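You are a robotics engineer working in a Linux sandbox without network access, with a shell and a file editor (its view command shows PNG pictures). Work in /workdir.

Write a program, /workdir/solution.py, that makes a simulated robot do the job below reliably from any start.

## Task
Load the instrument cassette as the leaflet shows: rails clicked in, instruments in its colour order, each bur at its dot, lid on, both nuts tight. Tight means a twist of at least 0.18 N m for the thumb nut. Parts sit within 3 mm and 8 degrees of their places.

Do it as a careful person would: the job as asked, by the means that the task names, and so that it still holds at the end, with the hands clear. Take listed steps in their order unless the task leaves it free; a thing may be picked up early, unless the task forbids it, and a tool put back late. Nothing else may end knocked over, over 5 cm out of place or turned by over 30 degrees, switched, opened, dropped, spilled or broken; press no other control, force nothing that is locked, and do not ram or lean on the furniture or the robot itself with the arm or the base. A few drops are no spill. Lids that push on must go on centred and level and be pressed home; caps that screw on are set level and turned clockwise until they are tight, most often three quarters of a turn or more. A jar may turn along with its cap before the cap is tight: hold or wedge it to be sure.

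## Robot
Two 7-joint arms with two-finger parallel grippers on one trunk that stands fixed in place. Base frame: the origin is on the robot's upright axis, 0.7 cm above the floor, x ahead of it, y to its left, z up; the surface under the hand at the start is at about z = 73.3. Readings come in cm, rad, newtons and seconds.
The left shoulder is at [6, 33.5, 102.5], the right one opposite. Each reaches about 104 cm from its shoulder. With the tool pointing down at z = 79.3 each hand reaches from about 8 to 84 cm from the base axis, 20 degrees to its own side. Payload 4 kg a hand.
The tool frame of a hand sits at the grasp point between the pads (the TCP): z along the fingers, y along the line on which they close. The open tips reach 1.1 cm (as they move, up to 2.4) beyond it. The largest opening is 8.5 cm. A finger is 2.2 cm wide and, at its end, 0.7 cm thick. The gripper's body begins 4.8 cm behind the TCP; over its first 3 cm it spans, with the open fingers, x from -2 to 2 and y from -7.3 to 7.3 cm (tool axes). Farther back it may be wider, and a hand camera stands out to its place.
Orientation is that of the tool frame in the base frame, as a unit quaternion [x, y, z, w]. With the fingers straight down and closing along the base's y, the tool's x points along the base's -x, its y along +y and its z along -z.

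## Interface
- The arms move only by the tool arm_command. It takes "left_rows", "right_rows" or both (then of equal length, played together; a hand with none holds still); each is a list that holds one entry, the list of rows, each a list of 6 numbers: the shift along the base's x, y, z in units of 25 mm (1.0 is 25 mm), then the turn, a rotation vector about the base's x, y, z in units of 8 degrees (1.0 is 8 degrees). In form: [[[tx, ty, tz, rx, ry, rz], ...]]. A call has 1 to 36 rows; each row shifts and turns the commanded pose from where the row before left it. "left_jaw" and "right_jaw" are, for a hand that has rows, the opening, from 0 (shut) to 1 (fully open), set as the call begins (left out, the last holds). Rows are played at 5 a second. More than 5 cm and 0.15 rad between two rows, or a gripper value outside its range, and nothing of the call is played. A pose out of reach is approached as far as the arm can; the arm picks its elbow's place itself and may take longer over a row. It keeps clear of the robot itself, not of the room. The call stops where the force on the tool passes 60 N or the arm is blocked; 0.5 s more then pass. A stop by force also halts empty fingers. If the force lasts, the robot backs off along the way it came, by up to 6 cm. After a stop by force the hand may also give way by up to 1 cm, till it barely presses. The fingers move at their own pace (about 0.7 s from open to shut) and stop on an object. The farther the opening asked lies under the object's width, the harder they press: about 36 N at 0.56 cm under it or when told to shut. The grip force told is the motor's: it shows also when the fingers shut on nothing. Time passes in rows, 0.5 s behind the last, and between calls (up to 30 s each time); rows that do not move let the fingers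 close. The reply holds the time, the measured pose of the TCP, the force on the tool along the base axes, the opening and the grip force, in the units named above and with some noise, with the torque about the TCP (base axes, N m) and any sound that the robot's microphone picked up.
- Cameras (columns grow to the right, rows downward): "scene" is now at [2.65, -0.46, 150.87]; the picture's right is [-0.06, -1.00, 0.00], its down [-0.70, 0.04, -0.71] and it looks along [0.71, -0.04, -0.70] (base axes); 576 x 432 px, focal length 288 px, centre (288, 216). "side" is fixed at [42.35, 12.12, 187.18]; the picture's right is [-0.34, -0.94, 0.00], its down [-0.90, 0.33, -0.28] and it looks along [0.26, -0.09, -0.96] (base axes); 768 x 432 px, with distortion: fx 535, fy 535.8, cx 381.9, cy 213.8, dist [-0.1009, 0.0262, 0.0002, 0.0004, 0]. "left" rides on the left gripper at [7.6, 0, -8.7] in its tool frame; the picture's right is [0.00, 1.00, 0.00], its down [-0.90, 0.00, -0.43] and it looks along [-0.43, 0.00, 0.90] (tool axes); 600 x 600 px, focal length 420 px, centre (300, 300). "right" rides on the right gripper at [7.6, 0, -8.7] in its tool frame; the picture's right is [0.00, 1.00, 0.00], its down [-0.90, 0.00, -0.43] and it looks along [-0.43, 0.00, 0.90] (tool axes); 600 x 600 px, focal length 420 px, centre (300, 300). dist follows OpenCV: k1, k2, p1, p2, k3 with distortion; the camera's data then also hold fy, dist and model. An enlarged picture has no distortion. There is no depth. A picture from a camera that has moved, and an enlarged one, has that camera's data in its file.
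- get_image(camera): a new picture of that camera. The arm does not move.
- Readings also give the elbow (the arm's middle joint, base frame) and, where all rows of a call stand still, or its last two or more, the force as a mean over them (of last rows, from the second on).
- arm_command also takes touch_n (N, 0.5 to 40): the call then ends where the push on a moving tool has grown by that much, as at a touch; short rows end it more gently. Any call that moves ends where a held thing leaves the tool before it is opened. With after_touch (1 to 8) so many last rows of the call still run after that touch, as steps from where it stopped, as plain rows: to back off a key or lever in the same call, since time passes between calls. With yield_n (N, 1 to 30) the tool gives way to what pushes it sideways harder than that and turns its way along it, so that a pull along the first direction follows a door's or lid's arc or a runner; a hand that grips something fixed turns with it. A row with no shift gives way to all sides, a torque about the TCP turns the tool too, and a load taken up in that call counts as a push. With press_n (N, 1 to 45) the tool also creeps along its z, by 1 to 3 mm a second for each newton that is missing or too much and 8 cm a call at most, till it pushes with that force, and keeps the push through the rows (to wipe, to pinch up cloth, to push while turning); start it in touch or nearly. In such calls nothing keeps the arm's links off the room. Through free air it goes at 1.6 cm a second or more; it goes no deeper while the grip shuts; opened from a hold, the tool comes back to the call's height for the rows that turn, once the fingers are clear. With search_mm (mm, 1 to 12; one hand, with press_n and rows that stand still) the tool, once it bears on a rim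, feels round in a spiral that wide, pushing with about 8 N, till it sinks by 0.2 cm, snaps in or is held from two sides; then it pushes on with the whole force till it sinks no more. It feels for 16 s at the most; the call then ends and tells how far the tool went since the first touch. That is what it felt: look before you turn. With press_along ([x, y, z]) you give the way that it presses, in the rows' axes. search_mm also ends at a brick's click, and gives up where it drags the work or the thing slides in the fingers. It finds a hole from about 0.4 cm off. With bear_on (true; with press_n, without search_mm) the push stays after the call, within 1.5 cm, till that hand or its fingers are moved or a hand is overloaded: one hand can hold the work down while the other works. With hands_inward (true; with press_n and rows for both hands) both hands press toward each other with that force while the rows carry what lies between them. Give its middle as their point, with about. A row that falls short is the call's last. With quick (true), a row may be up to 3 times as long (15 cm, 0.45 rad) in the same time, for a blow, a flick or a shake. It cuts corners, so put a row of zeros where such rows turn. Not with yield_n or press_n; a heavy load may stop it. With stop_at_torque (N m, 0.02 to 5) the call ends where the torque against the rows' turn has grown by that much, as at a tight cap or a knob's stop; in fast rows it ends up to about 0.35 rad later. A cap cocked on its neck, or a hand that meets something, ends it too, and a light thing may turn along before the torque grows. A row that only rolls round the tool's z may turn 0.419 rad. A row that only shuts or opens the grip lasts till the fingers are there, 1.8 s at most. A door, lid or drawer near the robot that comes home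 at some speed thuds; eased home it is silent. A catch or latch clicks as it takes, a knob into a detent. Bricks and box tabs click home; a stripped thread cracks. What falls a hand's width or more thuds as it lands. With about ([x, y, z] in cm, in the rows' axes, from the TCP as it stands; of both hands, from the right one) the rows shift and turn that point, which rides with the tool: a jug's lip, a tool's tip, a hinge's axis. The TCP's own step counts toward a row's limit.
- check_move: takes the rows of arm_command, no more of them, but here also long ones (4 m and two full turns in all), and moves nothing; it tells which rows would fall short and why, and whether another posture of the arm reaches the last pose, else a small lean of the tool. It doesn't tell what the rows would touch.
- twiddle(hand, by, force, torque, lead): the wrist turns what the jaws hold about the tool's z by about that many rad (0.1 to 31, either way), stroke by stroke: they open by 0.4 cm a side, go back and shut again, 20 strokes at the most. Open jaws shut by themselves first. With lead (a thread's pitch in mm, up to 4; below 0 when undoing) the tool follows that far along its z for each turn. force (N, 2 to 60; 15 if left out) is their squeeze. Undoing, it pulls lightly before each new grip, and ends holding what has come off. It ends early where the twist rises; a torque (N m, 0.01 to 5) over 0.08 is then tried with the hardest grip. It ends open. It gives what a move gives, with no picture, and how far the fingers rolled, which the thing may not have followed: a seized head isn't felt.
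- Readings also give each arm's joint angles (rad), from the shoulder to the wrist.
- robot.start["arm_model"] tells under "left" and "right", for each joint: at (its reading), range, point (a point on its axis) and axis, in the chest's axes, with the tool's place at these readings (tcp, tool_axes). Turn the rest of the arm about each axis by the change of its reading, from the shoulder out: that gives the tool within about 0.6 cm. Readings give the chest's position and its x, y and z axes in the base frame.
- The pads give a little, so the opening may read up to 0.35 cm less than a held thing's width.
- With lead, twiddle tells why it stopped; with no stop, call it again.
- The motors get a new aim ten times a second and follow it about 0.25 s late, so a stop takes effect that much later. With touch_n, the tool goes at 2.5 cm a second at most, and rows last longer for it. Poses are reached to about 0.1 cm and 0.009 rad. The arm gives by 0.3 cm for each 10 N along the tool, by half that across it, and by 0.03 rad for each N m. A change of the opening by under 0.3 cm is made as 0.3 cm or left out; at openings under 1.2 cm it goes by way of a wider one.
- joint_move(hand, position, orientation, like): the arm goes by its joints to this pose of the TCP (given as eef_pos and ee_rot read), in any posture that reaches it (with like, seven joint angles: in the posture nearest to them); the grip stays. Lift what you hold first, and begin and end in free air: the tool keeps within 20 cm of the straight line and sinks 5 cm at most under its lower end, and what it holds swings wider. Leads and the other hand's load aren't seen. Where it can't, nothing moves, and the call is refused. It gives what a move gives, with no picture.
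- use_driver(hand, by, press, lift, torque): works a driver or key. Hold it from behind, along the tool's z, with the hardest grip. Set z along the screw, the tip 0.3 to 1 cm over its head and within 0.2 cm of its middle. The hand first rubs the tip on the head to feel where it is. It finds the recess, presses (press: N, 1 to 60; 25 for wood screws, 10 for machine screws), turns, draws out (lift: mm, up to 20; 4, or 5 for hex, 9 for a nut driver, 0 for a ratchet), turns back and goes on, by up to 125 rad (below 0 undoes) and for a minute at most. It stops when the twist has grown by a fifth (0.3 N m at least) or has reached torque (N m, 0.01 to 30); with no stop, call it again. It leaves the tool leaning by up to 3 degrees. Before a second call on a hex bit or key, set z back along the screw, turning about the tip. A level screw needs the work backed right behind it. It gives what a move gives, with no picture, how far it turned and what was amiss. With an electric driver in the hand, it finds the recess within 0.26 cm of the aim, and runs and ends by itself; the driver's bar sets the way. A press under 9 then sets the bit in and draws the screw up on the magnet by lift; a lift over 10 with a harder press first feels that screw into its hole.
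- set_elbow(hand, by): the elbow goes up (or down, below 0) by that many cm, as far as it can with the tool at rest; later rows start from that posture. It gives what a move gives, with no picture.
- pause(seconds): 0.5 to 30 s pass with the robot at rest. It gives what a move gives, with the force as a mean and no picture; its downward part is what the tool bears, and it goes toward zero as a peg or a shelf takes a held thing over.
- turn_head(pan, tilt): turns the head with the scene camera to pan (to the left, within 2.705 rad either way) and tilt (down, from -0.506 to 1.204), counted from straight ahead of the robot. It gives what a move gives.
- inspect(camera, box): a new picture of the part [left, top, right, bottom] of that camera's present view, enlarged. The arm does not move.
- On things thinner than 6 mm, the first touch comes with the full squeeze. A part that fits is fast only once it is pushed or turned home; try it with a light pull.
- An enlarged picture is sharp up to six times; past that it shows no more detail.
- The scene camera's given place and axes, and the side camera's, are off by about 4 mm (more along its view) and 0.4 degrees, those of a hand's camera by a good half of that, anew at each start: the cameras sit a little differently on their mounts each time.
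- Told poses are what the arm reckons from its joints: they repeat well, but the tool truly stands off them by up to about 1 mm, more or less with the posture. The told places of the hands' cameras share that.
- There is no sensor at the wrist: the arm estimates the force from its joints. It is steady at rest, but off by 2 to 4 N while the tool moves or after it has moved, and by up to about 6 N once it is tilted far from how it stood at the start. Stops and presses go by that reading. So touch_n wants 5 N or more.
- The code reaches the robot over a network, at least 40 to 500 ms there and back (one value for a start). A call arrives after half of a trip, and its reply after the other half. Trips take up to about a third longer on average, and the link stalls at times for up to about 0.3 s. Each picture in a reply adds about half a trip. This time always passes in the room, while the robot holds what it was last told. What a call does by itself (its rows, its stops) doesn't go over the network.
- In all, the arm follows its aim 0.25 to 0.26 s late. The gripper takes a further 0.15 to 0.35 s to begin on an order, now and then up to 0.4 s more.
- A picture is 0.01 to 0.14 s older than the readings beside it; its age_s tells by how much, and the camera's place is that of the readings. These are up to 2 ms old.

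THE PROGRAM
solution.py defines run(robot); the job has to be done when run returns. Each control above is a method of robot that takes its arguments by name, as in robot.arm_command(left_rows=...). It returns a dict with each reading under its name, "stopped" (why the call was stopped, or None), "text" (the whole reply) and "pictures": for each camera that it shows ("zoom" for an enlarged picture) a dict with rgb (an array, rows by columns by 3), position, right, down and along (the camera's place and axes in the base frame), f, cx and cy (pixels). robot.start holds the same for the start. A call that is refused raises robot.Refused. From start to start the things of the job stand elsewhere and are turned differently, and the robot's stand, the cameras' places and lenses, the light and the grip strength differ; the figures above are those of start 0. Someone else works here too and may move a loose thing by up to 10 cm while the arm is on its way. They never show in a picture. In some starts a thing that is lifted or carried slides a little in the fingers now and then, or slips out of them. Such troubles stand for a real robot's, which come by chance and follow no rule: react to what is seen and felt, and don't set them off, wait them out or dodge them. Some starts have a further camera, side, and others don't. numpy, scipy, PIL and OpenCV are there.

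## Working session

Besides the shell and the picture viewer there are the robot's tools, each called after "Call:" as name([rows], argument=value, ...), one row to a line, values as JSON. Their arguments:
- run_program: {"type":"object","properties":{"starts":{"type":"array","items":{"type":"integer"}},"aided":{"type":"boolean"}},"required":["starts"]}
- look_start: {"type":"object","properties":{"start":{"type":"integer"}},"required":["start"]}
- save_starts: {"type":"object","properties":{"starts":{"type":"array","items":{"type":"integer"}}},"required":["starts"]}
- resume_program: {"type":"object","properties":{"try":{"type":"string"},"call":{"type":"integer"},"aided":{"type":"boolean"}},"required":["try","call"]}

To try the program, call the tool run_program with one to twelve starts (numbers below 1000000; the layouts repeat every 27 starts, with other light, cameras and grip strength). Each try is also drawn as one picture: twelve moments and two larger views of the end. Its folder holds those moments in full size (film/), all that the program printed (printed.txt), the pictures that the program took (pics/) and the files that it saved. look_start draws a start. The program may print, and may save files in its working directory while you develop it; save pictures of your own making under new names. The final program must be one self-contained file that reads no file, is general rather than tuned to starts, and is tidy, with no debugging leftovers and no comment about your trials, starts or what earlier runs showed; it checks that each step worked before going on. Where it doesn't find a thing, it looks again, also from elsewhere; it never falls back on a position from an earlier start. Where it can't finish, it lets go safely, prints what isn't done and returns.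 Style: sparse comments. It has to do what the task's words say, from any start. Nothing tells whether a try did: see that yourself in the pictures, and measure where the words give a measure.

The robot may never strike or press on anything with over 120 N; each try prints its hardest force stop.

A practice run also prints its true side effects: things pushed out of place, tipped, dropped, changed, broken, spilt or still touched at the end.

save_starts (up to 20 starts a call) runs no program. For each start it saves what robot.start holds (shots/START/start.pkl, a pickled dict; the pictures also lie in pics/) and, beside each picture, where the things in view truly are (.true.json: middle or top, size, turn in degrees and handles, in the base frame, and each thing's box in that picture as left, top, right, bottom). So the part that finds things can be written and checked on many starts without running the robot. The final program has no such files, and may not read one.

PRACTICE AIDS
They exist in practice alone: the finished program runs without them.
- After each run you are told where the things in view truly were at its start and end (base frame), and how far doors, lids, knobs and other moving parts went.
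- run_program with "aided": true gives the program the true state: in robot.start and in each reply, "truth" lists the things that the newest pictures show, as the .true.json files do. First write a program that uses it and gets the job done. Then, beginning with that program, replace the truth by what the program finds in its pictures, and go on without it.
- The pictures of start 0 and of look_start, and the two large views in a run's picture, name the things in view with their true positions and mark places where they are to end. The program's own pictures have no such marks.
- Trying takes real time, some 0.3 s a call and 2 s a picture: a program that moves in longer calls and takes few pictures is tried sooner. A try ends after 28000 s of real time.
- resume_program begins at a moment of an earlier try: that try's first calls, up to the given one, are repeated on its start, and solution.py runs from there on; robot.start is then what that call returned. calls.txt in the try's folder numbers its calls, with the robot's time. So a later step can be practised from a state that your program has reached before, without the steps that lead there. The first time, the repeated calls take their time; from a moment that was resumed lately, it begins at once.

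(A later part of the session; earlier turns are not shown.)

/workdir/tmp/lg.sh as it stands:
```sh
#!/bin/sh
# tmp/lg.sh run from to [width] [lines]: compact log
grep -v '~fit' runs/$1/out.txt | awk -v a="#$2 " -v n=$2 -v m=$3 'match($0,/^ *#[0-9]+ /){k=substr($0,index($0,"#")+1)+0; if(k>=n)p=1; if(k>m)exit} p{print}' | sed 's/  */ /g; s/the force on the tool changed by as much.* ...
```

```bash
cd /workdir; cat src/d_arm.py src/g_plan.py
```

```text
# ---------------------------------------------------------------- the arms

UPPER_ARM, FOREARM, HAND_LENGTH = 42.08, 31.43, 30.95
NEAREST, FARTHEST = 30, 72.8
CAMERA = shift(7.6, 0, -8.7) @ turn('y', -25.5) @ turn('z', 90)
ELBOW_ROOM = 13                                   # least distance between the two arms' centre lines
TRUNK_ROOM = 18                                   # how far elbow and wrist should stay from the robot's axis
STIFFNESS = 25                                    # N per cm by which the tool is held off its aim sideways
SCATTER = np.array([.05, .05, .05, .3, .3, .3])   # how far a move ends off its aim by mere chance
STILL = [0.] * 6


class Camera:
    def __init__(self, cell, name, arm=None):
        self.cell, self.name, self.arm = cell, name, arm
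        self.white = self.whole = None
        self.correction = np.eye(4)

    def look(self, target=None, size=None):
        """A view of everything, or an enlarged one of so many cm around the target."""
        if target is None:
            picture = self.cell.call('get_image', camera=self.name)['pictures'][self.name]
        else:
            whole = copy.copy(self.whole or self.look())
            if self.arm:
                whole.pose = self.arm.tool @ CAMERA
            full = np.array(whole.rgb.shape[1::-1])
            half = full / 2 * np.clip(size * whole.scale(target) / full[0], 1 / 6, .99)
            centre = np.clip(whole.project([target])[0], half, full - half)
            picture = self.cell.call('inspect', camera=self.name,
                                     box=np.r_[centre - half, centre + half].tolist())['pictures']['zoom']
        if self.white is None:
            self.white = table_colour(picture)
        view = View(picture, self.white, [arm.obstacles()[0] for arm in self.cell.arms])
        view.pose = view.pose @ self.correction
        if target is None:
            self.whole = view
        return view


class Arm:
    """Kinematics and motion of one arm."""

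    def __init__(self, cell, name):
        self.cell, self.name = cell, name
        self.side = 1 if name == 'left' else -1
        self.signs = np.array([-1, 1, 1, 1, 1, 1, 1] if name == 'left' else [1, 1, -1, 1, -1, 1, -1])
        self.shoulder = np.array([6, 33 * self.side, 0]) + cell.readings['chest position']
        self.home = shift(*self.shoulder + (32, 15 * self.side, -2)) @ turn('z', 25 * self.side) @ DOWN
        self.aim = self.tool
        self.held = self.grip = None
        self.idle_force = np.zeros(3)             # what was last read in free air
        self.watching = False                     # it stands where it was posted to watch the other's work
        self.shunned = []                         # goals with which the part in work has come to no good end
        self.sightings = {}                       # where its camera last showed each thing that parts go on
        self.camera = Camera(cell, name, self)

    def reading(self, key):
        return np.array(self.cell.readings[f'{self.name}_{key}'])

    @property
    def tool(self):
        return frame(Rotation.from_quat(self.reading('ee_rot')), self.reading('eef_pos'))

    @property
    def joints(self):
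        return self.reading('joint angles') * self.signs

    @property
    def opening(self):
        return float(self.reading('gripper_width'))

    @property
    def holds(self):
        return self.opening > .1 and self.reading('grip_force') > 3

    @property
    def is_low(self):
        return gripper(self.opening).lowest(self.tool) < self.cell.travel_height - 2

    @property
    def other(self):
        return next(arm for arm in self.cell.arms if arm is not self)

    def bodies(self):
        """The shapes that move with the tool, and their poses in its frame."""
        return [(gripper(self.opening), np.eye(4))] + ([(self.held.shape, self.grip)] if self.held else [])

    def wrist(self, poses):
        return poses[..., :3, 3] - HAND_LENGTH * poses[..., :3, 2] - self.shoulder

    def links(self, joints):
        pose = shift(*self.shoulder)
        for axis, angle, length in zip('zyzyzyz', np.degrees(joints).T, (0, UPPER_ARM, 0, FOREARM, 0, HAND_LENGTH, 0)):
            pose = pose @ turn(axis, angle) @ shift(0, 0, length)
            yield pose

    def forward(self, joints):
        return [*self.links(joints)][-1] @ turn('z', 180)

    def skeleton(self, joints):
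        """Points along the arm's centre line."""
        ends = np.stack([link[..., :3, 3] for link in self.links(joints)], -2)[..., ::2, None, :]
        points = ends[..., :-1, :, :] + np.diff(ends, axis=-3) * np.linspace(.125, 1, 8)[:, None]
        return points.reshape(*joints.shape[:-1], -1, 3)

    def room(self, joints, others, weights=1):
        """How near each of these postures comes to the other arm in any of its."""
        tree = cKDTree(self.other.skeleton(others).reshape(-1, 3) * weights)
        return tree.query(self.skeleton(joints) * weights)[0].min(-1)

    def posture(self, poses):
        """The easiest joint angles for each pose and their strain, infinite when out of reach."""
        swivel, flip = every(np.linspace(-.9, .9, 7), (1, -1))
        wrist = self.wrist(poses)[:, None]
        reach = norm(wrist, axis=-1)
        span, along = np.clip(reach, NEAREST, FARTHEST), unit(wrist)
        bend = np.arccos((span ** 2 - UPPER_ARM ** 2 - FOREARM ** 2) / (2 * UPPER_ARM * FOREARM))
        rise = np.arccos((span ** 2 + UPPER_ARM ** 2 - FOREARM ** 2) / (2 * span * UPPER_ARM))[..., None]
        above = unit(UP - along[..., 2:] * along)
        elbow = along * np.cos(rise) + np.sin(rise) * (
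            np.cos(swivel)[:, None] * above + np.sin(swivel)[:, None] * np.cross(along, above))
        q = np.zeros(elbow.shape[:2] + (7,))
        q[..., 0], q[..., 1], q[..., 3] = np.arctan2(elbow[..., 1], elbow[..., 0]), np.arccos(elbow[..., 2]), bend

        def pair(i):
            return (turn('z', np.degrees(q[..., i])) @ turn('y', np.degrees(q[..., i + 1])))[..., :3, :3]

        upper = pair(0)
        forearm = ((along * span[..., None] - UPPER_ARM * elbow)[..., None, :] @ upper)[..., 0, :]
        q[..., 2] = np.arctan2(forearm[..., 1], forearm[..., 0])
        rest = (upper @ pair(2)).swapaxes(-1, -2) @ (poses[:, None, :3, :3] * (-1, -1, 1))
        q[..., 4] = np.arctan2(flip * rest[..., 1, 2], flip * rest[..., 0, 2])
        q[..., 5] = flip * np.arccos(np.clip(rest[..., 2, 2], -1, 1))
        q[..., 6] = np.arctan2(flip * rest[..., 2, 1], -flip * rest[..., 2, 0])
        excess = np.maximum(0, abs(q) - (2.5, 1.9, 2.5, 2.2, 2.4, 1.65, 2.5))
        strain = swivel ** 2 + .2 * q[..., 2] ** 2 + .15 * q[..., 4] ** 2 + 25 * (excess ** 2).sum(-1)
        strain += 20 * np.maximum(0, .35 - q[..., 1]) ** 2 + .1 * np.maximum(0, reach - 70) ** 2
        for joint in (wrist, UPPER_ARM * elbow):
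            strain += (np.maximum(0, TRUNK_ROOM - norm((self.shoulder + joint)[..., :2], axis=-1)) / 6) ** 2
        best = np.arange(len(q)), strain.argmin(1)
        strain = np.where((abs(reach - span)[:, 0] < .01) & (strain[best] < 3), strain[best], np.inf)
        for pose in self.shunned:
            distance, angle = apart(poses, pose)
            strain += 2 * np.exp(-(distance / 10) ** 2 - (angle / 25) ** 2)
        return q[best], strain

    def clearance(self, poses, obstacles, bodies=None):
        gaps = np.full(len(poses), np.inf)
        for (shape, offset), obstacle in itertools.product(bodies or self.bodies(), obstacles):
            gaps = np.minimum(gaps, shape.gap(poses @ offset, *obstacle))
        return gaps

    def aloft(self, poses):
        """The poses lifted to where hand and load pass over everything on the table."""
        lowest = np.min([shape.lowest(poses @ offset) for shape, offset in self.bodies()], axis=0)
        poses = raised(poses, np.maximum(0, self.cell.travel_height - lowest))
        wrist = self.wrist(poses)
        level = np.sqrt(np.maximum(np.clip(norm(wrist, axis=1), NEAREST, FARTHEST + .4) ** 2 - wrist[:, 2] ** 2, 1))
        poses[:, :2, 3] += unit(wrist[:, :2]) * level[:, None] - wrist[:, :2]
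        return poses

    def route(self, goal):
        """A path that is nearly straight in the joints and bends toward home where it must."""
        last, home = self.posture(np.array([goal, self.home]))[0]
        t = np.linspace(0, 1, 40)[:, None]
        for detour in (0, .3, .6, 1):
            joints = (1 - t) * self.joints + t * last
            joints += detour * 4 * t * (1 - t) * (home - joints)
            path = self.forward(joints)
            for end, wanted, weight in ((0, self.aim, 1 - t), (-1, goal, t)):
                error = Rotation.from_matrix(wanted[:3, :3] @ path[end, :3, :3].T).as_rotvec()
                path[:, :3, :3] = Rotation.from_rotvec(weight * error).as_matrix() @ path[:, :3, :3]
                path[:, :3, 3] += weight * (wanted[:3, 3] - path[end, :3, 3])
            path = self.aloft(path)
            gaps = self.clearance(path, self.cell.tall_things() + self.other.obstacles())
            if gaps.min() >= min(2, gaps[0], gaps[-1]) - .3:
                break
        return np.array([*path, goal]), joints

    def obstacles(self):
        return [(shape, self.tool @ offset) for shape, offset in self.bodies()]

    def rows(self, path, pace):
        path = np.array([self.aim, *path])
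        lengths, angles = apart(path[1:], path[:-1])
        clock = np.r_[0, np.cumsum(np.maximum(lengths / pace, angles / min(8, 2 + 4 * pace)) + 1e-6)]
        ticks = np.linspace(0, clock[-1], int(clock[-1]) + 2)
        turns = Slerp(clock, Rotation.from_matrix(path[:, :3, :3]))(ticks)
        places = np.transpose([np.interp(ticks, clock, path[:, i, 3]) for i in range(3)])
        return np.c_[np.diff(places, axis=0) / 2.5, (turns[1:] * turns[:-1].inv()).as_rotvec(degrees=True) / 8].tolist()

    def command(self, rows, **options):
        """Plays the rows and tells whether a touch ended them."""
        for first in range(0, len(rows), 36):
            reply = self.cell.call('arm_command', **{f'{self.name}_rows': [rows[first:first + 36]]}, **options)
            if reply['stopped'] or 'out of reach' in reply['text']:
                self.aim = self.tool
                if 'touch_n' in options and 'the force on the tool' in (reply['stopped'] or ''):
                    return True
                raise Setback(f'the {self.name} arm ' + ('was stopped' if reply['stopped'] else 'does not reach there'))
        return False

    def push(self, *path, pace=.2, **options):
        """Aims along the path; the arm gives where it meets something."""
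        rows, self.aim = self.rows(path, pace), path[-1]
        return self.command(rows + [STILL] * int(min(3, 1 + pace)), **options)

    def move(self, *path, pace=1.5, **options):
        """Goes through free air. What it misses by is made up for in the next move."""
        self.push(*path, pace=pace, **options)
        self.idle_force = self.reading('contact_force')
        miss = inv(self.aim) @ self.tool
        miss = np.r_[miss[:3, 3], Rotation.from_matrix(miss[:3, :3]).as_rotvec(degrees=True)]
        self.aim = self.aim @ nudge(miss - np.clip(miss / 2, -SCATTER, SCATTER))
        if norm(miss[:3]) > 1.5 or norm(miss[3:]) > 5:
            raise Setback(f'the {self.name} arm was held up')

    def press(self, force):
        """Pushes down till the force is reached or it clicks, and eases off. It yields sideways so as to push straight."""
        felt = np.zeros(3)
        for _ in range(force // 5):
            self.push(shift(*felt[:2] / STIFFNESS, -.5) @ self.aim, pace=.3)
            felt = self.reading('contact_force') - self.idle_force
            if felt[2] > force or self.cell.fast:
                break
        self.push(self.tool, pace=1)

    def twiddle(self, radians):
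        """Turns a nut clockwise along its thread; tells whether it came to a stop."""
        reply = self.cell.call('twiddle', hand=self.name, by=radians, lead=THREAD_PITCH, torque=1.4 * TIGHT, force=25)
        self.aim = self.tool
        return bool(reply['stopped'])

    def crowding(self, goal):
        """How far the way to the goal reaches into the other arm's room."""
        path, joints = self.route(goal)
        return max(0, 2 - self.clearance(path[10:], self.other.obstacles()).min(),
                   ELBOW_ROOM - self.room(joints, self.other.joints).min())

    def follow_route(self, goal, opening=None):
        self.cell.last_goal, self.watching = (self, goal), False
        self.move(*self.route(goal)[0], pace=3 if self.held else 4.5, **self.jaw(opening))

    def travel(self, goal, opening=None):
        """Goes to the goal. The other arm makes way, and this one first if it has the other hemmed in."""
        crossing = self.room(self.route(goal)[1], self.other.joints, (1, 1, 0)).min() < ELBOW_ROOM / 2
        if self.crowding(goal) or crossing and not self.other.watching:
            own, others = (arm.crowding(arm.home) + 3 * arm.posture(arm.home[None])[1][0] for arm in (self, self.other))
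            if own < others - .5:
                self.follow_route(self.home)
            self.other.follow_route(self.other.home)
        self.follow_route(goal, opening)

    def give_way(self, room):
        """Backs off from the other arm if that is so near and the hand is in free air; tells whether it is so near."""
        rays = (self.skeleton(self.joints)[:, None] - self.other.skeleton(self.other.joints)).reshape(-1, 3)
        away = min(rays, key=norm)
        if norm(away) < room and not self.is_low:
            with contextlib.suppress(Setback):
                self.move(*self.aloft(shift(*8 * unit(away)) @ self.aim[None]))
        return norm(away) < room

    def jaw(self, opening):
        return {} if opening is None else {f'{self.name}_jaw': float(np.clip(opening / FULL_OPENING, 0, 1))}

    def set_opening(self, opening):
        self.command([STILL] * (3 + int(abs(opening - self.opening) / 2.5)), **self.jaw(opening))

    def rise(self):
        self.move(raised(self.aim, 1), self.aloft(raised(self.aim, 2)[None])[0])


# ---------------------------------------------------------------- choosing grasps

MARGIN, HOVER, RELEASE = .12, 2.5, .4


@dataclass
class Plan:
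    cost: float
    arm: Arm
    grasp: np.void
    tool: np.ndarray                              # where the hand takes the part
    goal: np.ndarray                              # where the part goes
    final: bool = True                            # whether that is its seat


class Planner:
    def __init__(self, cell, part):
        self.cell, self.part = cell, part
        self.obstacles = cell.obstacles(part, cell.cassette if part.snug else None)

    def clear(self, tools, opening, margin=MARGIN):
        """Whether the hand is free of everything at each of these poses and on its way down to them."""
        hand, tools = gripper(opening), raised(tools, MARGIN + .01)
        free = hand.lowest(tools) > self.cell.table + margin
        for height, obstacle in itertools.product((0, 2), self.obstacles):
            free[free] = hand.gap(raised(tools[free], height), *obstacle) > margin
        return free

    @staticmethod
    def effort(arm, tools):
        lean = np.degrees(np.arccos(np.clip(-tools[:, 2, 2], -1, 1)))
        effort = (lean / 55) ** 4 + np.maximum(0, -arm.side * tools[:, 1, 3] / 25) ** 2
        possible = (lean < 72) & (norm(arm.wrist(tools), axis=1) < FARTHEST)
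        effort[~possible] = np.inf
        effort[possible] += arm.posture(tools[possible])[1]
        return effort

    def picks(self, arm, pose):
        """The grasps by which the arm can take the part at that pose, each as deep as it goes."""
        table = self.part.grasps.copy()
        tools = pose @ table['pose']
        table['cost'] += self.effort(arm, tools) + 8 * tools[:, 2, 1] ** 2
        pending, done = np.isfinite(table['cost']) & (abs(tools[:, 2, 1]) < .6), np.zeros(len(table), bool)
        for share in (0, .25, .5, .75, 1):
            for opening in np.unique(table['opening'][pending]):
                tried = np.flatnonzero(pending & (table['opening'] == opening))
                higher = raised(tools[tried], share * table['give'][tried])
                free = self.clear(higher, opening)
                table['pose'][tried[free]] = inv(pose) @ higher[free]
                table['cost'][tried[free]] += 2 * share ** 2
                pending[tried[free]], done[tried[free]] = False, True
        return table[done]

    def prospects(self, pose):
        """How well the part can be taken at that pose: up to 1 for each kind of grasp."""
        picks = np.concatenate([self.picks(arm, pose) for arm in self.cell.arms])
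        return sum(1 / (1 + picks['cost'][picks['width'] == width].min()) for width in np.unique(picks['width']))

    def carry(self, arm, pose, picks, goals, coaxial=False):
        """The best way of taking the part by one of the picks and letting go of it at one of the goals."""
        if coaxial:
            picks = picks[picks['pose'][:, 2, 2] < -.999]
        pick, goal = every(np.arange(len(picks)), np.arange(len(goals)))
        tools = goals[goal] @ picks['pose'][pick]
        costs = picks['cost'][pick] + self.effort(arm, tools) + 5 * np.maximum(0, arm.side * tools[:, 1, 2]) ** 2
        order = np.argsort(costs)[:np.isfinite(costs).sum()]
        for first in range(0, len(order), 40):
            batch = order[first:first + 40]
            widths, free = picks['width'][pick[batch]], np.zeros(len(batch), bool)
            for width in np.unique(widths):
                free[widths == width] = self.clear(tools[batch[widths == width]], width + RELEASE,
                                                   -.07 if self.part.snug else MARGIN)
            if free.any():
                i = batch[free][0]
                return Plan(costs[i], arm, picks[pick[i]], pose @ picks['pose'][pick[i]], goals[goal[i]])
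        return None

    def direct(self, pose):
        """The best plan that takes the part from that pose to its seat."""
        part = self.part
        goals = raised(self.cell.cassette.pose @ part.seat, part.let_go) @ part.symmetries
        plans = [self.carry(arm, pose, self.picks(arm, pose), goals, isinstance(part, Nut)) for arm in self.cell.arms]
        return min(filter(None, plans), key=lambda plan: plan.cost, default=None)

    def free_places(self):
        """Bare places of the table in front of the work, nearest first."""
        cell, radius = self.cell, self.part.shape.radius
        front = min(board.centre[0] for board in cell.boards) - 16 - radius
        x, y = every((front, front - 3), cell.cassette.centre[1] + np.arange(-30, 31, 10))
        places = shift(x, y, cell.table)
        room = Shape((None, box(radius + 1, radius + 1, (0, 3))))
        for obstacle in cell.obstacles(self.part):
            places = places[room.gap(places, *obstacle) > 0]
        places = places[np.unique(places[:, 1, 3], return_index=True)[1]]
        return sorted(places, key=lambda place: apart(place, self.part.pose)[0] + apart(place, cell.cassette.pose)[0])

    def staged(self, pose):
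        """The best plan that puts the part down where it can then be taken to its seat."""
        part, best = self.part, None
        picks = [(arm, self.picks(arm, pose)) for arm in self.cell.arms]
        for place in self.free_places():
            for (rank, rest), yaw in itertools.product(enumerate(part.rests), ALL_ROUND[::3]):
                resting = turn('z', yaw) @ rest @ shift(*-part.shape.middle)
                resting = place @ raised(resting, -part.shape.lowest(resting))
                goals = resting @ (part.symmetries if isinstance(part, Round) else np.eye(4)[None])
                plans = [self.carry(arm, pose, table, raised(goals, .05)) for arm, table in picks]
                plan = min(filter(None, plans), key=lambda plan: plan.cost, default=None)
                if plan and (not best or plan.cost + rank < best.cost):
                    onward = plan if part.seat is None else self.direct(resting)
                    plan.cost += rank + 2 + (onward.cost if onward else 50 - 5 * self.prospects(resting))
                    plan.final = False
                    best = plan if not best or plan.cost < best.cost else best
            if best and best.cost < 30:
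                break
        return best

    def best(self):
        plans = [self.direct(self.part.pose)]
        if not plans[0] or plans[0].cost > 4:
            plans.append(self.staged(self.part.pose))
        return min(filter(None, plans), key=lambda plan: plan.cost, default=None)

    def stroke(self):
        """The arm, and the two ends of a stroke of its shut fingers, that rolls the part toward the open."""
        part, options = self.part, []
        radius = part.shape.halves[0, 1]
        top = shift(*apply(part.pose, part.shape.centres)[0] + radius * UP) @ turn('z', heading(part.pose[:3, part.long_axis]))
        lead, along, tilt, yaw, lean = every(np.arange(-.3, .5, .1), (0, -.4, .4), (0, -10, 10, -20, 20), (0, 180),
                                             (0, -15, 15, -30, 30, -40, 40))
        for arm, way in itertools.product(self.cell.arms, (1, -1)):
            def rolled(pose, distance):
                return top @ shift(0, way * distance, 0) @ inv(top) @ pose

            distance = lead + .6
            starts = (top @ turn('x', tilt) @ shift(along, -way * lead, 0) @ turn('z', yaw) @ turn('y', lean) @ DOWN
                      @ shift(-.8 * np.sign(lean), 0, -fingertip(0)))
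            ends = rolled(starts, 2 * distance)
            costs = np.maximum(self.effort(arm, starts), self.effort(arm, ends))
            costs += abs(along) + abs(tilt) / 10 + abs(lean) / 30 - 2 * distance
            costs[~(self.clear(starts, 0, .03) & self.clear(ends, 0, .03))] = np.inf
            track = rolled(raised(part.pose, .4), np.array([.5, 1, 1.5, 2]))
            free = np.min([part.shape.gap(track, *obstacle) for obstacle in self.obstacles], axis=0) > -.1
            for place in part.dead_ends:
                free &= norm((apply(track, [part.shape.middle])[:, 0] - place)[:, :2], axis=1) > .4
            free = np.cumprod(free)
            costs -= free.sum() + 3 * max(clear and self.prospects(raised(pose, -.4)) for clear, pose in zip(free, track))
            options.append((costs.min(), arm, starts[costs.argmin()], ends[costs.argmin()]))
        cost, *stroke = min(options, key=lambda option: option[0])
        if not part.rolls or abs(part.pose[2, part.long_axis]) > .7 or np.isinf(cost):
            raise Setback(f'there is no way to grip the {part.name}')
        part.dead_ends.append(part.centre)
        return stroke
```

```bash
cd /workdir; cat src/h_job.py
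```

```text
# ---------------------------------------------------------------- the job

ATTEMPTS = 15


class Job:
    def __init__(self, robot):
        self.cell = Cell(robot)
        self.troubles = (Setback, robot.Refused, ValueError, cv2.error)

    def take(self, part, plan):
        cell, arm, grasp = self.cell, plan.arm, plan.grasp
        arm.travel(raised(plan.tool, HOVER), max(grasp['opening'], 3.5))
        view = arm.camera.look(part.centre, 2 * part.shape.radius + 3)
        if part is cell.lid:
            pose = fit_grid(view, part.pose, LID_TOP)
            share = pose is not None
        else:
            pose, share = part.fit(part.pose, [view], (.2, .2, .03, 0, 0, 1.5), shift(*part.centre),
                                   [(shape, raised(pose, -.2)) for shape, pose in cell.obstacles(part)])
        if share < .55:
            raise Setback(f'the {part.name} is no longer where it was')
        part.pose = pose
        tool = pose @ grasp['pose']
        arm.move(raised(tool, 1.5), pace=.3, **arm.jaw(grasp['opening']))
        arm.push(raised(tool, -part.dip), pace=.3, touch_n=8)
        if arm.tool[2, 3] - tool[2, 3] > .3:
            raise Setback(f'the fingers met something on the way to the {part.name}')
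        arm.set_opening(grasp['shut'])
        if abs(arm.opening - grasp['width'] + .1) > .35 or not arm.holds:
            raise Setback(f'the fingers did not close on the {part.name}')
        x, _, z = (inv(arm.tool) @ tool)[:3, 3]
        arm.held, arm.grip = part, shift(x, 0, z) @ inv(grasp['pose'])
        arm.move(raised(tool, 1.5), pace=.4)

    def put_down(self, arm, goal):
        tool = goal @ inv(arm.grip)
        arm.travel(raised(tool, 1.5))
        arm.push(raised(tool, -.25), pace=.3, touch_n=8)
        self.let_go(arm)

    @staticmethod
    def let_go(arm):
        arm.held.pose, arm.held = arm.tool @ arm.grip, None
        arm.set_opening(arm.opening + RELEASE)
        across = arm.aim[:3, 1]
        arm.move(shift(*2 * unit(UP - across[2] * across)) @ arm.aim, pace=.5)
        arm.rise()

    def roll(self, arm, start, end):
        arm.travel(raised(start, 1), 0)
        arm.push(raised(start, -.3))
        arm.push(raised(end, -.3))
        arm.move(raised(end, .5), pace=.2)
        arm.rise()

    def work_loose(self, part):
        """Rocks a stuck bur between open fingers till it tips out onto its board, which a pull would lift along."""
        cell, arm = self.cell, self.cell.nearest_arm(part.centre)
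        place = shift(*part.pose[:2, 3], cell.table + 3.5 + fingertip(3)) @ turn('z', heading(cell.boards[1].pose[:3, 0]))
        sways = np.array([0, 2, -2, 2.2, -2.2, 2.5, -2.5, 0])
        paths = place @ shift(0, sways, 0) @ turn('z', 8 * sways) @ turn('z', [[0], [180]]) @ DOWN
        path = paths[np.argmin(Planner.effort(arm, paths[:, 0]))]
        arm.travel(raised(path[0], 2), 3)
        arm.push(*path, pace=.08)
        arm.rise()

    def views_of(self, part, pose, arm):
        """Views of the part by both hands, brought into line by the thing that it goes on."""
        cell, base = self.cell, self.cell.base_of(part)
        views = []
        for eye in (arm, arm.other):
            motion = cell.register(eye, base)
            if motion is None:
                continue
            if eye is arm:
                seen = inv(motion) @ base.pose
                cell.move_work(inv(motion) @ cell.cassette.pose)
                motion = base.pose @ inv(seen)
            views.append(eye.camera.look(apply(pose, [part.shape.middle])[0], 2 * part.shape.radius + 3).moved(motion))
        if not views:
            raise Setback(f'the {base.name} is not in sight')
        return views

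    def measure_grip(self, arm, motion):
        """Finds how the part sits in the fingers."""
        cell, part = self.cell, arm.held
        pose = arm.tool @ arm.grip
        if part is cell.lid:
            pose = fit_grid(arm.other.camera.look(pose[:3, 3] + LID_TOP * UP, 26).moved(motion), pose, LID_TOP)
        else:
            views, blockers = self.views_of(part, pose, arm), cell.obstacles()
            fits = [part.fit(pose, views, (.2, .1, .2, 1.5, 4, 1.5), arm.tool @ shift(0, 0, 2), blockers)]
            if fits[0][1] < .85:
                fits += [part.fit(pose, views, (.5, .15, .5, 3, 15, 3), arm.tool @ shift(0, 0, 2), blockers)
                         for _ in range(2)]
            pose, share = best_of(fits)
            pose = pose if share > .5 else None
        if pose is None:
            raise Setback(f'the {part.name} cannot be made out in the fingers')
        arm.grip = inv(arm.tool) @ pose

    def insert(self, part, plan):
        cell, arm = self.cell, plan.arm
        seat = inv(cell.cassette.pose) @ raised(plan.goal, -part.let_go)

        def tool_at(height):
            return raised(cell.cassette.pose @ seat, height) @ inv(arm.grip)

        def height():
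            return arm.tool[2, 3] - tool_at(0)[2, 3]

        hover = tool_at(part.entry + 1)
        for _ in range(2):
            if not arm.other.watching:
                arm.travel(arm.home)
                cell.post_watcher(arm, np.array([arm.home, hover]), part, hover @ arm.grip)
            motion = cell.register(arm.other, cell.base_of(part))
            if motion is None and part is cell.lid:
                raise Setback('the cassette is not in sight')
            arm.travel(hover)
            if arm.other.watching:
                break
        for _ in range(3):
            self.measure_grip(arm, motion)
            if not Planner(cell, part).clear(tool_at(part.let_go)[None], arm.opening, -.1)[0]:
                raise Setback(f'the {part.name} has slid in the fingers')
            arm.move(tool_at(part.entry + .6), pace=.3)
            arm.move(tool_at(part.entry + .25), pace=.2)
            inside = max(part.entry - .5, -.1)
            arm.push(tool_at(inside), pace=.12)
            for radius in (.12, .25):
                if height() > max(inside, 0) + .27:
                    arm.push(*shift(*lathe((-.05, radius), sides=8).T) @ arm.aim, arm.aim, pace=.1)
            if height() < max(inside, 0) + .27:
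                arm.push(tool_at(part.let_go or -.2), pace=.15)
                if not isinstance(part, Bur) or height() < part.let_go + .3:
                    break
            arm.move(tool_at(part.entry + 1), pace=.4)
        else:
            raise Setback(f'the {part.name} does not go into its seat')
        if isinstance(part, Nut):
            arm.twiddle(3)
        elif not part.let_go:
            arm.press(part.force)
        self.let_go(arm)

    def tighten(self, part, arm):
        """Runs the nut down till the twist rises, then measures the twist that it holds."""
        place = shift(*part.centre[:2], self.cell.seat_of(part)[2, 3])
        grasps = part.grasps[:len(ALL_ROUND)]
        tools, opening = place @ grasps['pose'], grasps[0]['opening']
        tool = tools[np.argmin(Planner.effort(arm, tools) + .1 * abs(arm.posture(tools)[0][:, 6]))]
        for _ in range(6):
            arm.travel(tool, opening)
            if arm.twiddle(20):
                break
        arm.travel(tool, opening)
        twist = self.twist(arm)
        print(f'{part.name}: holds {twist:.2f} N m')
        self.cell.fast = twist > TIGHT
        arm.set_opening(opening)
        arm.rise()

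    def twist(self, arm):
        """The torque that shut fingers keep up while they turn past one lobe, less what is read with open ones."""
        def torques(steps):
            for _ in range(steps):
                arm.push(arm.aim @ turn('z', 2), pace=.1)
                yield arm.reading('ft_torque')[2]

        idle = np.mean([*torques(7)])
        arm.set_opening(0)
        return np.convolve([*torques(18)], np.ones(6) / 6, 'valid').max() - idle

    def push_home(self, part, arm):
        """Presses on the part's top with shut fingers."""
        top = part.shape.points[:, 2].max()
        for x in part.press_at:
            table = from_above(0, 0, top, 0, places=(x,), yaws=ALL_ROUND if isinstance(part, Round) else (0, 180))
            tools = part.pose @ table['pose']
            costs = table['cost'] + Planner.effort(arm, tools) + apart(tools, arm.aim)[1] / 200
            tool = tools[np.argmin(costs + 5 * ~Planner(self.cell, part).clear(raised(tools, -part.let_go), 0))]
            arm.travel(raised(tool, 1), 0)
            arm.push(raised(tool, -.5), pace=.3)
            arm.press(part.force)
            arm.rise()

    def check(self, part, arm):
        """How far the part still stands above its seat, or None if it is not in it."""
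        cell, seat = self.cell, self.cell.seat_of(part)
        if part is cell.lid:
            cell.go_over(arm, part.centre, 28, apply(seat, LID.points))
            pose = fit_grid(arm.camera.look(part.centre, 28), seat, LID_TOP)
            share = pose is not None
        else:
            views, blockers = self.views_of(part, seat, arm), cell.obstacles(part)
            free = part.fit(raised(seat, .1), views, (.1, .1, .25, 1.5, 1.5, .5), blockers=blockers)
            home = part.fit(seat, views, (.1, .1, .03, .3, .3, .5), blockers=blockers)
            pose, share = home if home[1] > free[1] + .1 else free
        if share < .6:
            return None
        aside, above, angle = cell.offset(part, pose)
        if aside > part.slack or angle > 7:
            return None
        part.pose = pose
        return above

    def secure(self, part, arm):
        """Takes a part that is in its seat home, if it is not yet; tells whether it is."""
        for _ in range(4):
            above = self.check(part, arm)
            if isinstance(part, Rail) and self.cell.fast:
                return True
            if above is None:
                return False
            if above < part.leeway and (self.cell.fast or not part.locks):
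                return True
            (self.tighten if isinstance(part, Nut) else self.push_home)(part, arm)
        return False

    def make_room(self, part):
        """Lays aside a loose neighbour that keeps the fingers from the part; tells whether there was one."""
        cell = self.cell
        gaps = {other: part.shape.gap(part.pose[None], other.shape, other.pose)[0] for other in cell.parts
                if other is not part and other.pose is not None and (other in cell.instruments or not other.seated)}
        for other in sorted((other for other in gaps if gaps[other] < 1.2), key=gaps.get):
            cell.locate(other)
            plan = Planner(cell, other).staged(other.pose)
            if plan:
                other.seated = False
                self.take(other, plan)
                self.put_down(plan.arm, plan.goal)
                return True
        return False

    def load(self, part):
        """Takes the part to its seat, or a stage nearer to it; tells whether it is there."""
        cell = self.cell
        if part.seat is None:
            cell.read_dots()
        cell.locate(part)
        if np.less(cell.offset(part, part.pose), (.6, part.entry + .3, 10)).all():
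            if self.secure(part, cell.nearest_arm(part.centre)):
                return True
        if cell.is_stuck(part):
            self.work_loose(part)
            return False
        planner = Planner(cell, part)
        plan = planner.best()
        if plan is None:
            if not self.make_room(part):
                self.roll(*planner.stroke())
            return False
        if not plan.final:
            self.take(part, plan)
            self.put_down(plan.arm, plan.goal)
            return False
        hover = raised(plan.goal, part.entry + 1 - part.let_go)
        cell.post_watcher(plan.arm, np.array([plan.tool, hover @ plan.grasp['pose']]), part, hover)
        self.take(part, plan)
        self.insert(part, plan)
        return self.secure(part, plan.arm)

    def set_aside(self, arm):
        """Lays what the hand holds on a bare place the way it lay before, or else back where it was."""
        part = arm.held
        lying = turn('z', ALL_ROUND) @ shift(*-part.centre) @ part.pose
        lying = raised(lying, -np.minimum(part.shape.lowest(lying), gripper(arm.opening).lowest(lying @ inv(arm.grip))))
        goals = np.concatenate([[part.pose], *(place @ lying for place in Planner(self.cell, part).free_places())])
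        tools = goals @ inv(arm.grip)
        costs = Planner.effort(arm, tools) + np.dot((.02, .005), apart(tools, arm.aim))
        self.put_down(arm, goals[np.argmin(np.r_[20, costs[1:]])])

    def free_hands(self):
        cell = self.cell
        if cell.arms[0].give_way(ELBOW_ROOM):
            cell.arms[1].give_way(2 * ELBOW_ROOM)
        for arm in cell.arms:
            if part := arm.held:
                pose = arm.tool @ arm.grip
                if not arm.holds:
                    part.pose, arm.held = raised(pose, cell.table + .5 - part.shape.lowest(pose)), None
                elif part.seat is not None and np.less(cell.offset(part, pose)[:2], (.6, part.entry + cell.fast)).all():
                    self.let_go(arm)
                else:
                    self.set_aside(arm)
            if arm.is_low:
                arm.set_opening(arm.opening + RELEASE)
                arm.rise()

    def persist(self, what, step, *arguments):
        """Repeats the step till it tells of success, and sorts things out after each setback."""
        cell, doubt = self.cell, False
        for arm in cell.arms:
            arm.shunned.clear()
        for _ in range(ATTEMPTS):
            try:
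                if doubt:
                    self.free_hands()
                    cell.follow_cassette()
                    doubt = False
                if step(*arguments):
                    return
            except self.troubles as trouble:
                print(f'{what}: {trouble}')
                doubt, (arm, goal) = True, cell.last_goal
                arm.shunned.append(goal)
        raise Setback(f'no success with the {what}')

    def review(self):
        """Looks over the loose contents before they are covered."""
        cell, arm = self.cell, self.cell.arms[1]
        cell.go_over(arm, cell.cassette.centre, 28, apply(cell.cassette.pose, CASSETTE.points))
        cell.post_watcher(arm, np.array([arm.aim] * 2), cell.block, raised(cell.block.pose, 2))
        for part in (cell.block, *cell.instruments, *cell.burs):
            above = self.check(part, arm)
            part.seated = above is not None and above < 1.5 * part.leeway
            part.pose = cell.seat_of(part)
        return True

    def load_all(self, parts):
        while part := next((part for part in parts if not part.seated), None):
            self.cell.fast = False
            self.persist(part.name, self.load, part)
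            part.seated, part.pose = True, self.cell.seat_of(part)

    def work(self):
        cell = self.cell
        self.persist('survey', cell.survey)
        contents = [*cell.rails, cell.block, *cell.instruments, *cell.burs]
        self.load_all(contents)
        self.persist('review', self.review)
        self.load_all([*contents, cell.lid, *cell.nuts])

    def withdraw(self):
        self.free_hands()
        for arm in self.cell.arms:
            arm.travel(arm.home)
        return True


def run(robot):
    job = Job(robot)
    for stage in (job.work, lambda: job.persist('withdrawal', job.withdraw)):
        try:
            stage()
        except Setback as trouble:
            print(f'Gave up: {trouble}.')
    missing = [part.name for part in job.cell.parts if not part.seated]
    print(f'Not done: {", ".join(missing)}.' if missing else 'The cassette is loaded and closed.')
```

```bash
cd /workdir; grep -n -i "slip\|left the tool\|leaves\|thud\|stopped in" runs/049_start216/out.txt | cut -c1-260 | head -30
```

```text
629:     #112 185s r rows=3 [72.57  0.73 77.34] F [-2.8 -0.5  2.3] w 2.2 30.2 rel 0.01 -0.07 0.04 |-2.0 -0.9 0.1 stops so far: 1 stopped in row 3 (right hand): the arm was blocked (hand on something outside); the commanded pose is now the measured one
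837:     #204 320s r rows=16 [61.25 -4.2  84.26] F [-0.8  0.4  0.5] w 0.0 24.2  stops so far: 1 stopped in row 9 (right hand): the held thing left the tool; the commanded pose is now the measured one
841:   #205 324s r rows=16 [ 38.   -47.99 100.47] F [-0.6  1.   0.3] w 0.0 24.2  heard: thud stops so far: 1
```

View /workdir/runs/049_start216/film.png

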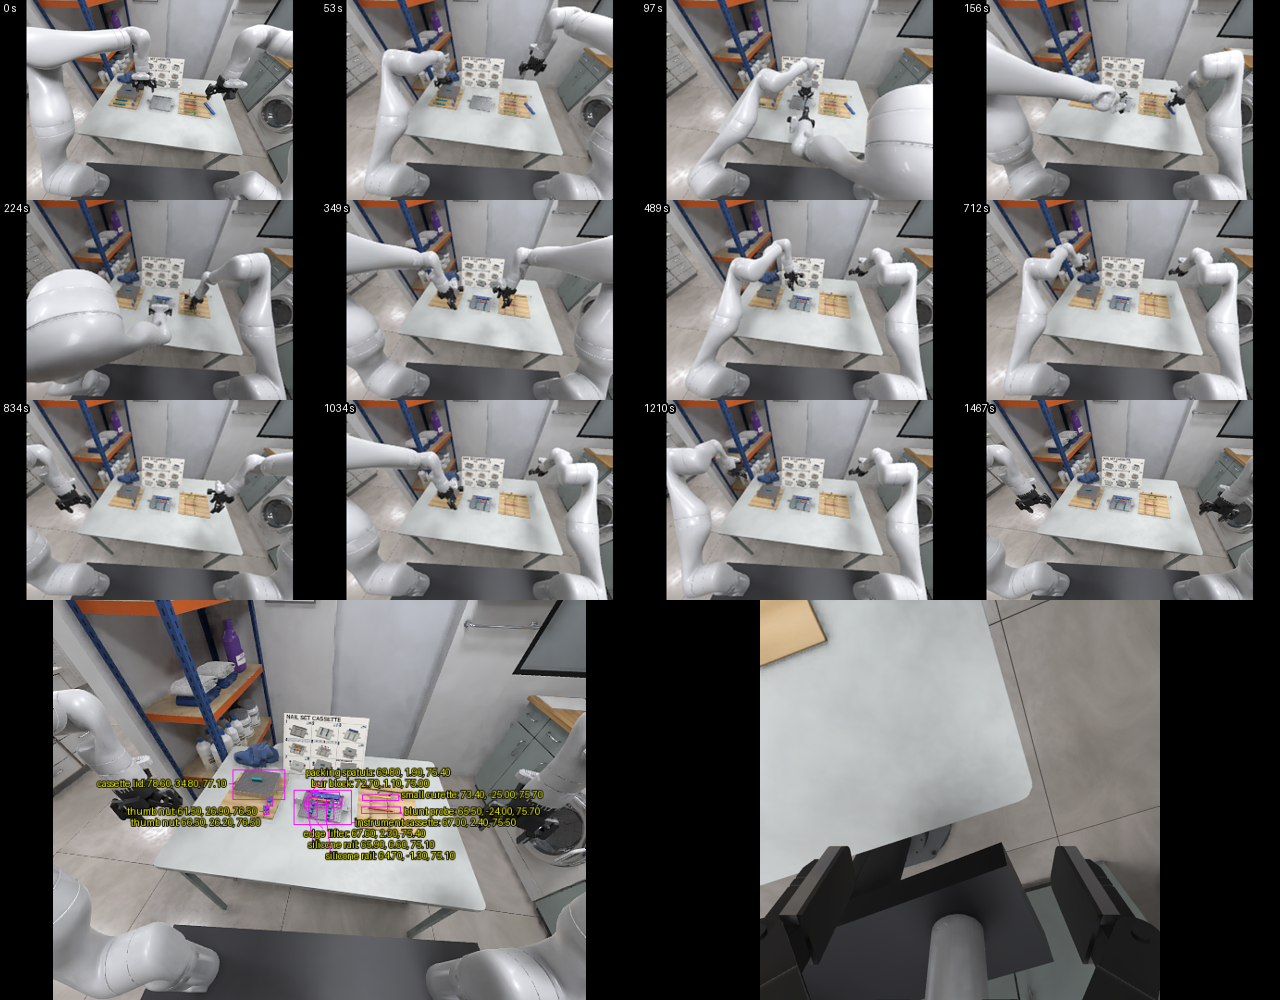

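```bash
cd /workdir; tmp/lg.sh 049_start216 192 208 200 50; sed -n 105,118p runs/049_start216/calls.txt | cut -c1-200; tmp/lg.sh 049_start216 106 116 200 30
```

```text
 #192 298s r rows=11 jaw=1.00 [ 58.91 -27.91 88.05] F [0.7 0.9 0.9] w 8.48 0.2 stops so far: 1
 > offset green instrument
 < offset [26.58,-0.41,0.98] 0.0s
 #194 300s r rows=6 [ 48.75 -23.72 88.05] F [-0.4 1. -0.5] w 8.48 0.1 stops so far: 1
 > offset green instrument
 < offset [26.85,0.32,1.29] 0.0s
 < examine True 6.2s
 > offset green instrument
 < offset [26.88,0.25,1.45] 0.0s
 > best
 < best Plan(right c0.0 w1.0 g<0.00 -0.00 2.00 |180.0 0.0 180.0> t<57.63 -23.07 77.60 |180.0 -0.4 -97.5> to<65.40 2.65 77.40 |-180.0 0.0 -99.0>) 0.1s
 > post_watcher right green instrument
 #196 303s l rows=10 jaw=1.00 [43.41 3.71 95.25] F [ 0.9 2.2 -1.8] w 8.52 0.1 stops so far: 1
 > take green instrument
 #197 310s r rows=29 jaw=0.41 [ 57.67 -23.09 80.15] F [-0.5 1.4 0.8] w 3.48 0.0 stops so far: 1
 #199 312s r rows=5 jaw=0.24 [ 57.7 -22.93 79.13] F [-0.2 0.5 1. ] w 1.96 0.1 stops so far: 1
 #200 314s r rows=7 touch_n=8 [ 57.71 -22.97 77.51] F [-0.4 0.5 0.9] w 1.96 0.1 stops so far: 1
 #201 315s r rows=3 jaw=0.00 [ 57.71 -22.96 77.51] F [-0.1 0.5 1. ] w 0.96 29.8 stops so far: 1
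 #202 317s r rows=6 [ 57.72 -22.99 79.14] F [ 0.2 1.1 -1.3] w 0.96 29.9 stops so far: 1
 > insert green instrument
 grid549 V79 <66.92 2.22 73.76 |-0.3 0.1 -8.8> d<-0.12 -0.19 0.01 |-0.3 0.1 0.1>
 #204 320s r rows=16 [61.25 -4.2 84.26] F [-0.8 0.4 0.5] w 0.0 24.2 stops so far: 1 STOP 9 (right hand): the held thing left the tool
 !! Setback the right arm was stopped
 #205 324s r rows=16 [ 38. -47.99 100.47] F [-0.6 1. 0.3] w 0.0 24.2 heard: thud stops so far: 1
 #206 328s l rows=16 jaw=1.00 [61.93 3.81 93.5 ] F [ 0.9 1.8 -1.4] w 8.52 0.0 stops so far: 1
 grid550 V80 <66.98 2.30 73.77 |0.0 0.2 -8.7> d<-0.08 -0.10 0.02 |0.0 0.2 0.3>
 > load green instrument
 > examine green instrument
 #208 332s l rows=15 [ 38.01 47.99 100.5 ] F [ 1.1 2. -1.6] w 8.52 0.0 stops so far: 1
105 176.0 s arm_command
106 177.3 s arm_command
107 178.5 s arm_command
108 179.8 s arm_command
109 181.1 s arm_command
110 182.3 s arm_command
111 183.6 s arm_command
112 185.3 s arm_command
113 187.4 s arm_command
114 189.4 s arm_command
115 191.2 s arm_command
116 195.8 s arm_command
117 200.6 s arm_command
118 200.8 s get_image
 #106 177s r rows=3 [72.61 0.78 77.38] F [-4. -2.5 11. ] w 2.2 29.8 rel 0.03 0.01 0.07 |-0.1 -0.1 0.3
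 #107 178s r rows=3 [72.61 0.78 77.37] F [-3.5 -2.1 15.9] w 2.2 29.4 rel 0.04 -0.01 0.06 |-0.4 -0.3 0.2
 #108 180s r rows=3 [72.6 0.77 77.36] F [-4.1 -1.9 19.7] w 2.2 29.9 rel 0.03 -0.02 0.05 |-0.7 -0.4 0.3
 #109 181s r rows=3 [72.59 0.77 77.35] F [-5.7 -3. 25.1] w 2.2 29.9 rel 0.04 -0.03 0.04 |-1.0 -0.6 0.2
 #110 182s r rows=3 [72.58 0.76 77.34] F [-4.5 -1.2 29.7] w 2.2 29.6 rel 0.04 -0.04 0.04 |-1.4 -0.8 0.2
 #111 184s r rows=3 [72.57 0.76 77.34] F [-4.1 -2.2 34.5] w 2.2 29.9 rel 0.04 -0.06 0.04 |-1.9 -0.9 0.3
 #112 185s r rows=3 [72.57 0.73 77.34] F [-2.8 -0.5 2.3] w 2.2 30.2 rel 0.01 -0.07 0.04 |-2.0 -0.9 0.1 stops so far: 1 STOP 3 (right hand): the arm was blocked (hand on something outside)
 !! Setback the right arm was stopped
 > offset bur block
 < offset [0.04,0.18,2.23] 0.0s
 #113 187s r rows=3 jaw=0.31 [72.52 0.73 77.32] F [-2. 0.6 0.8] w 2.56 0.0 stops so far: 1
 #114 189s r rows=6 [72.56 0.79 79.26] F [ 0.5 0.3 -0.9] w 2.56 0.1 stops so far: 1
 #115 191s r rows=6 [72.55 0.74 84.29] F [-0.6 0.4 -1. ] w 2.56 0.2 stops so far: 1
 #116 196s r rows=19 [ 38.02 -47.97 100.4 ] F [0.6 1.4 0.5] w 2.56 0.1 stops so far: 1
```

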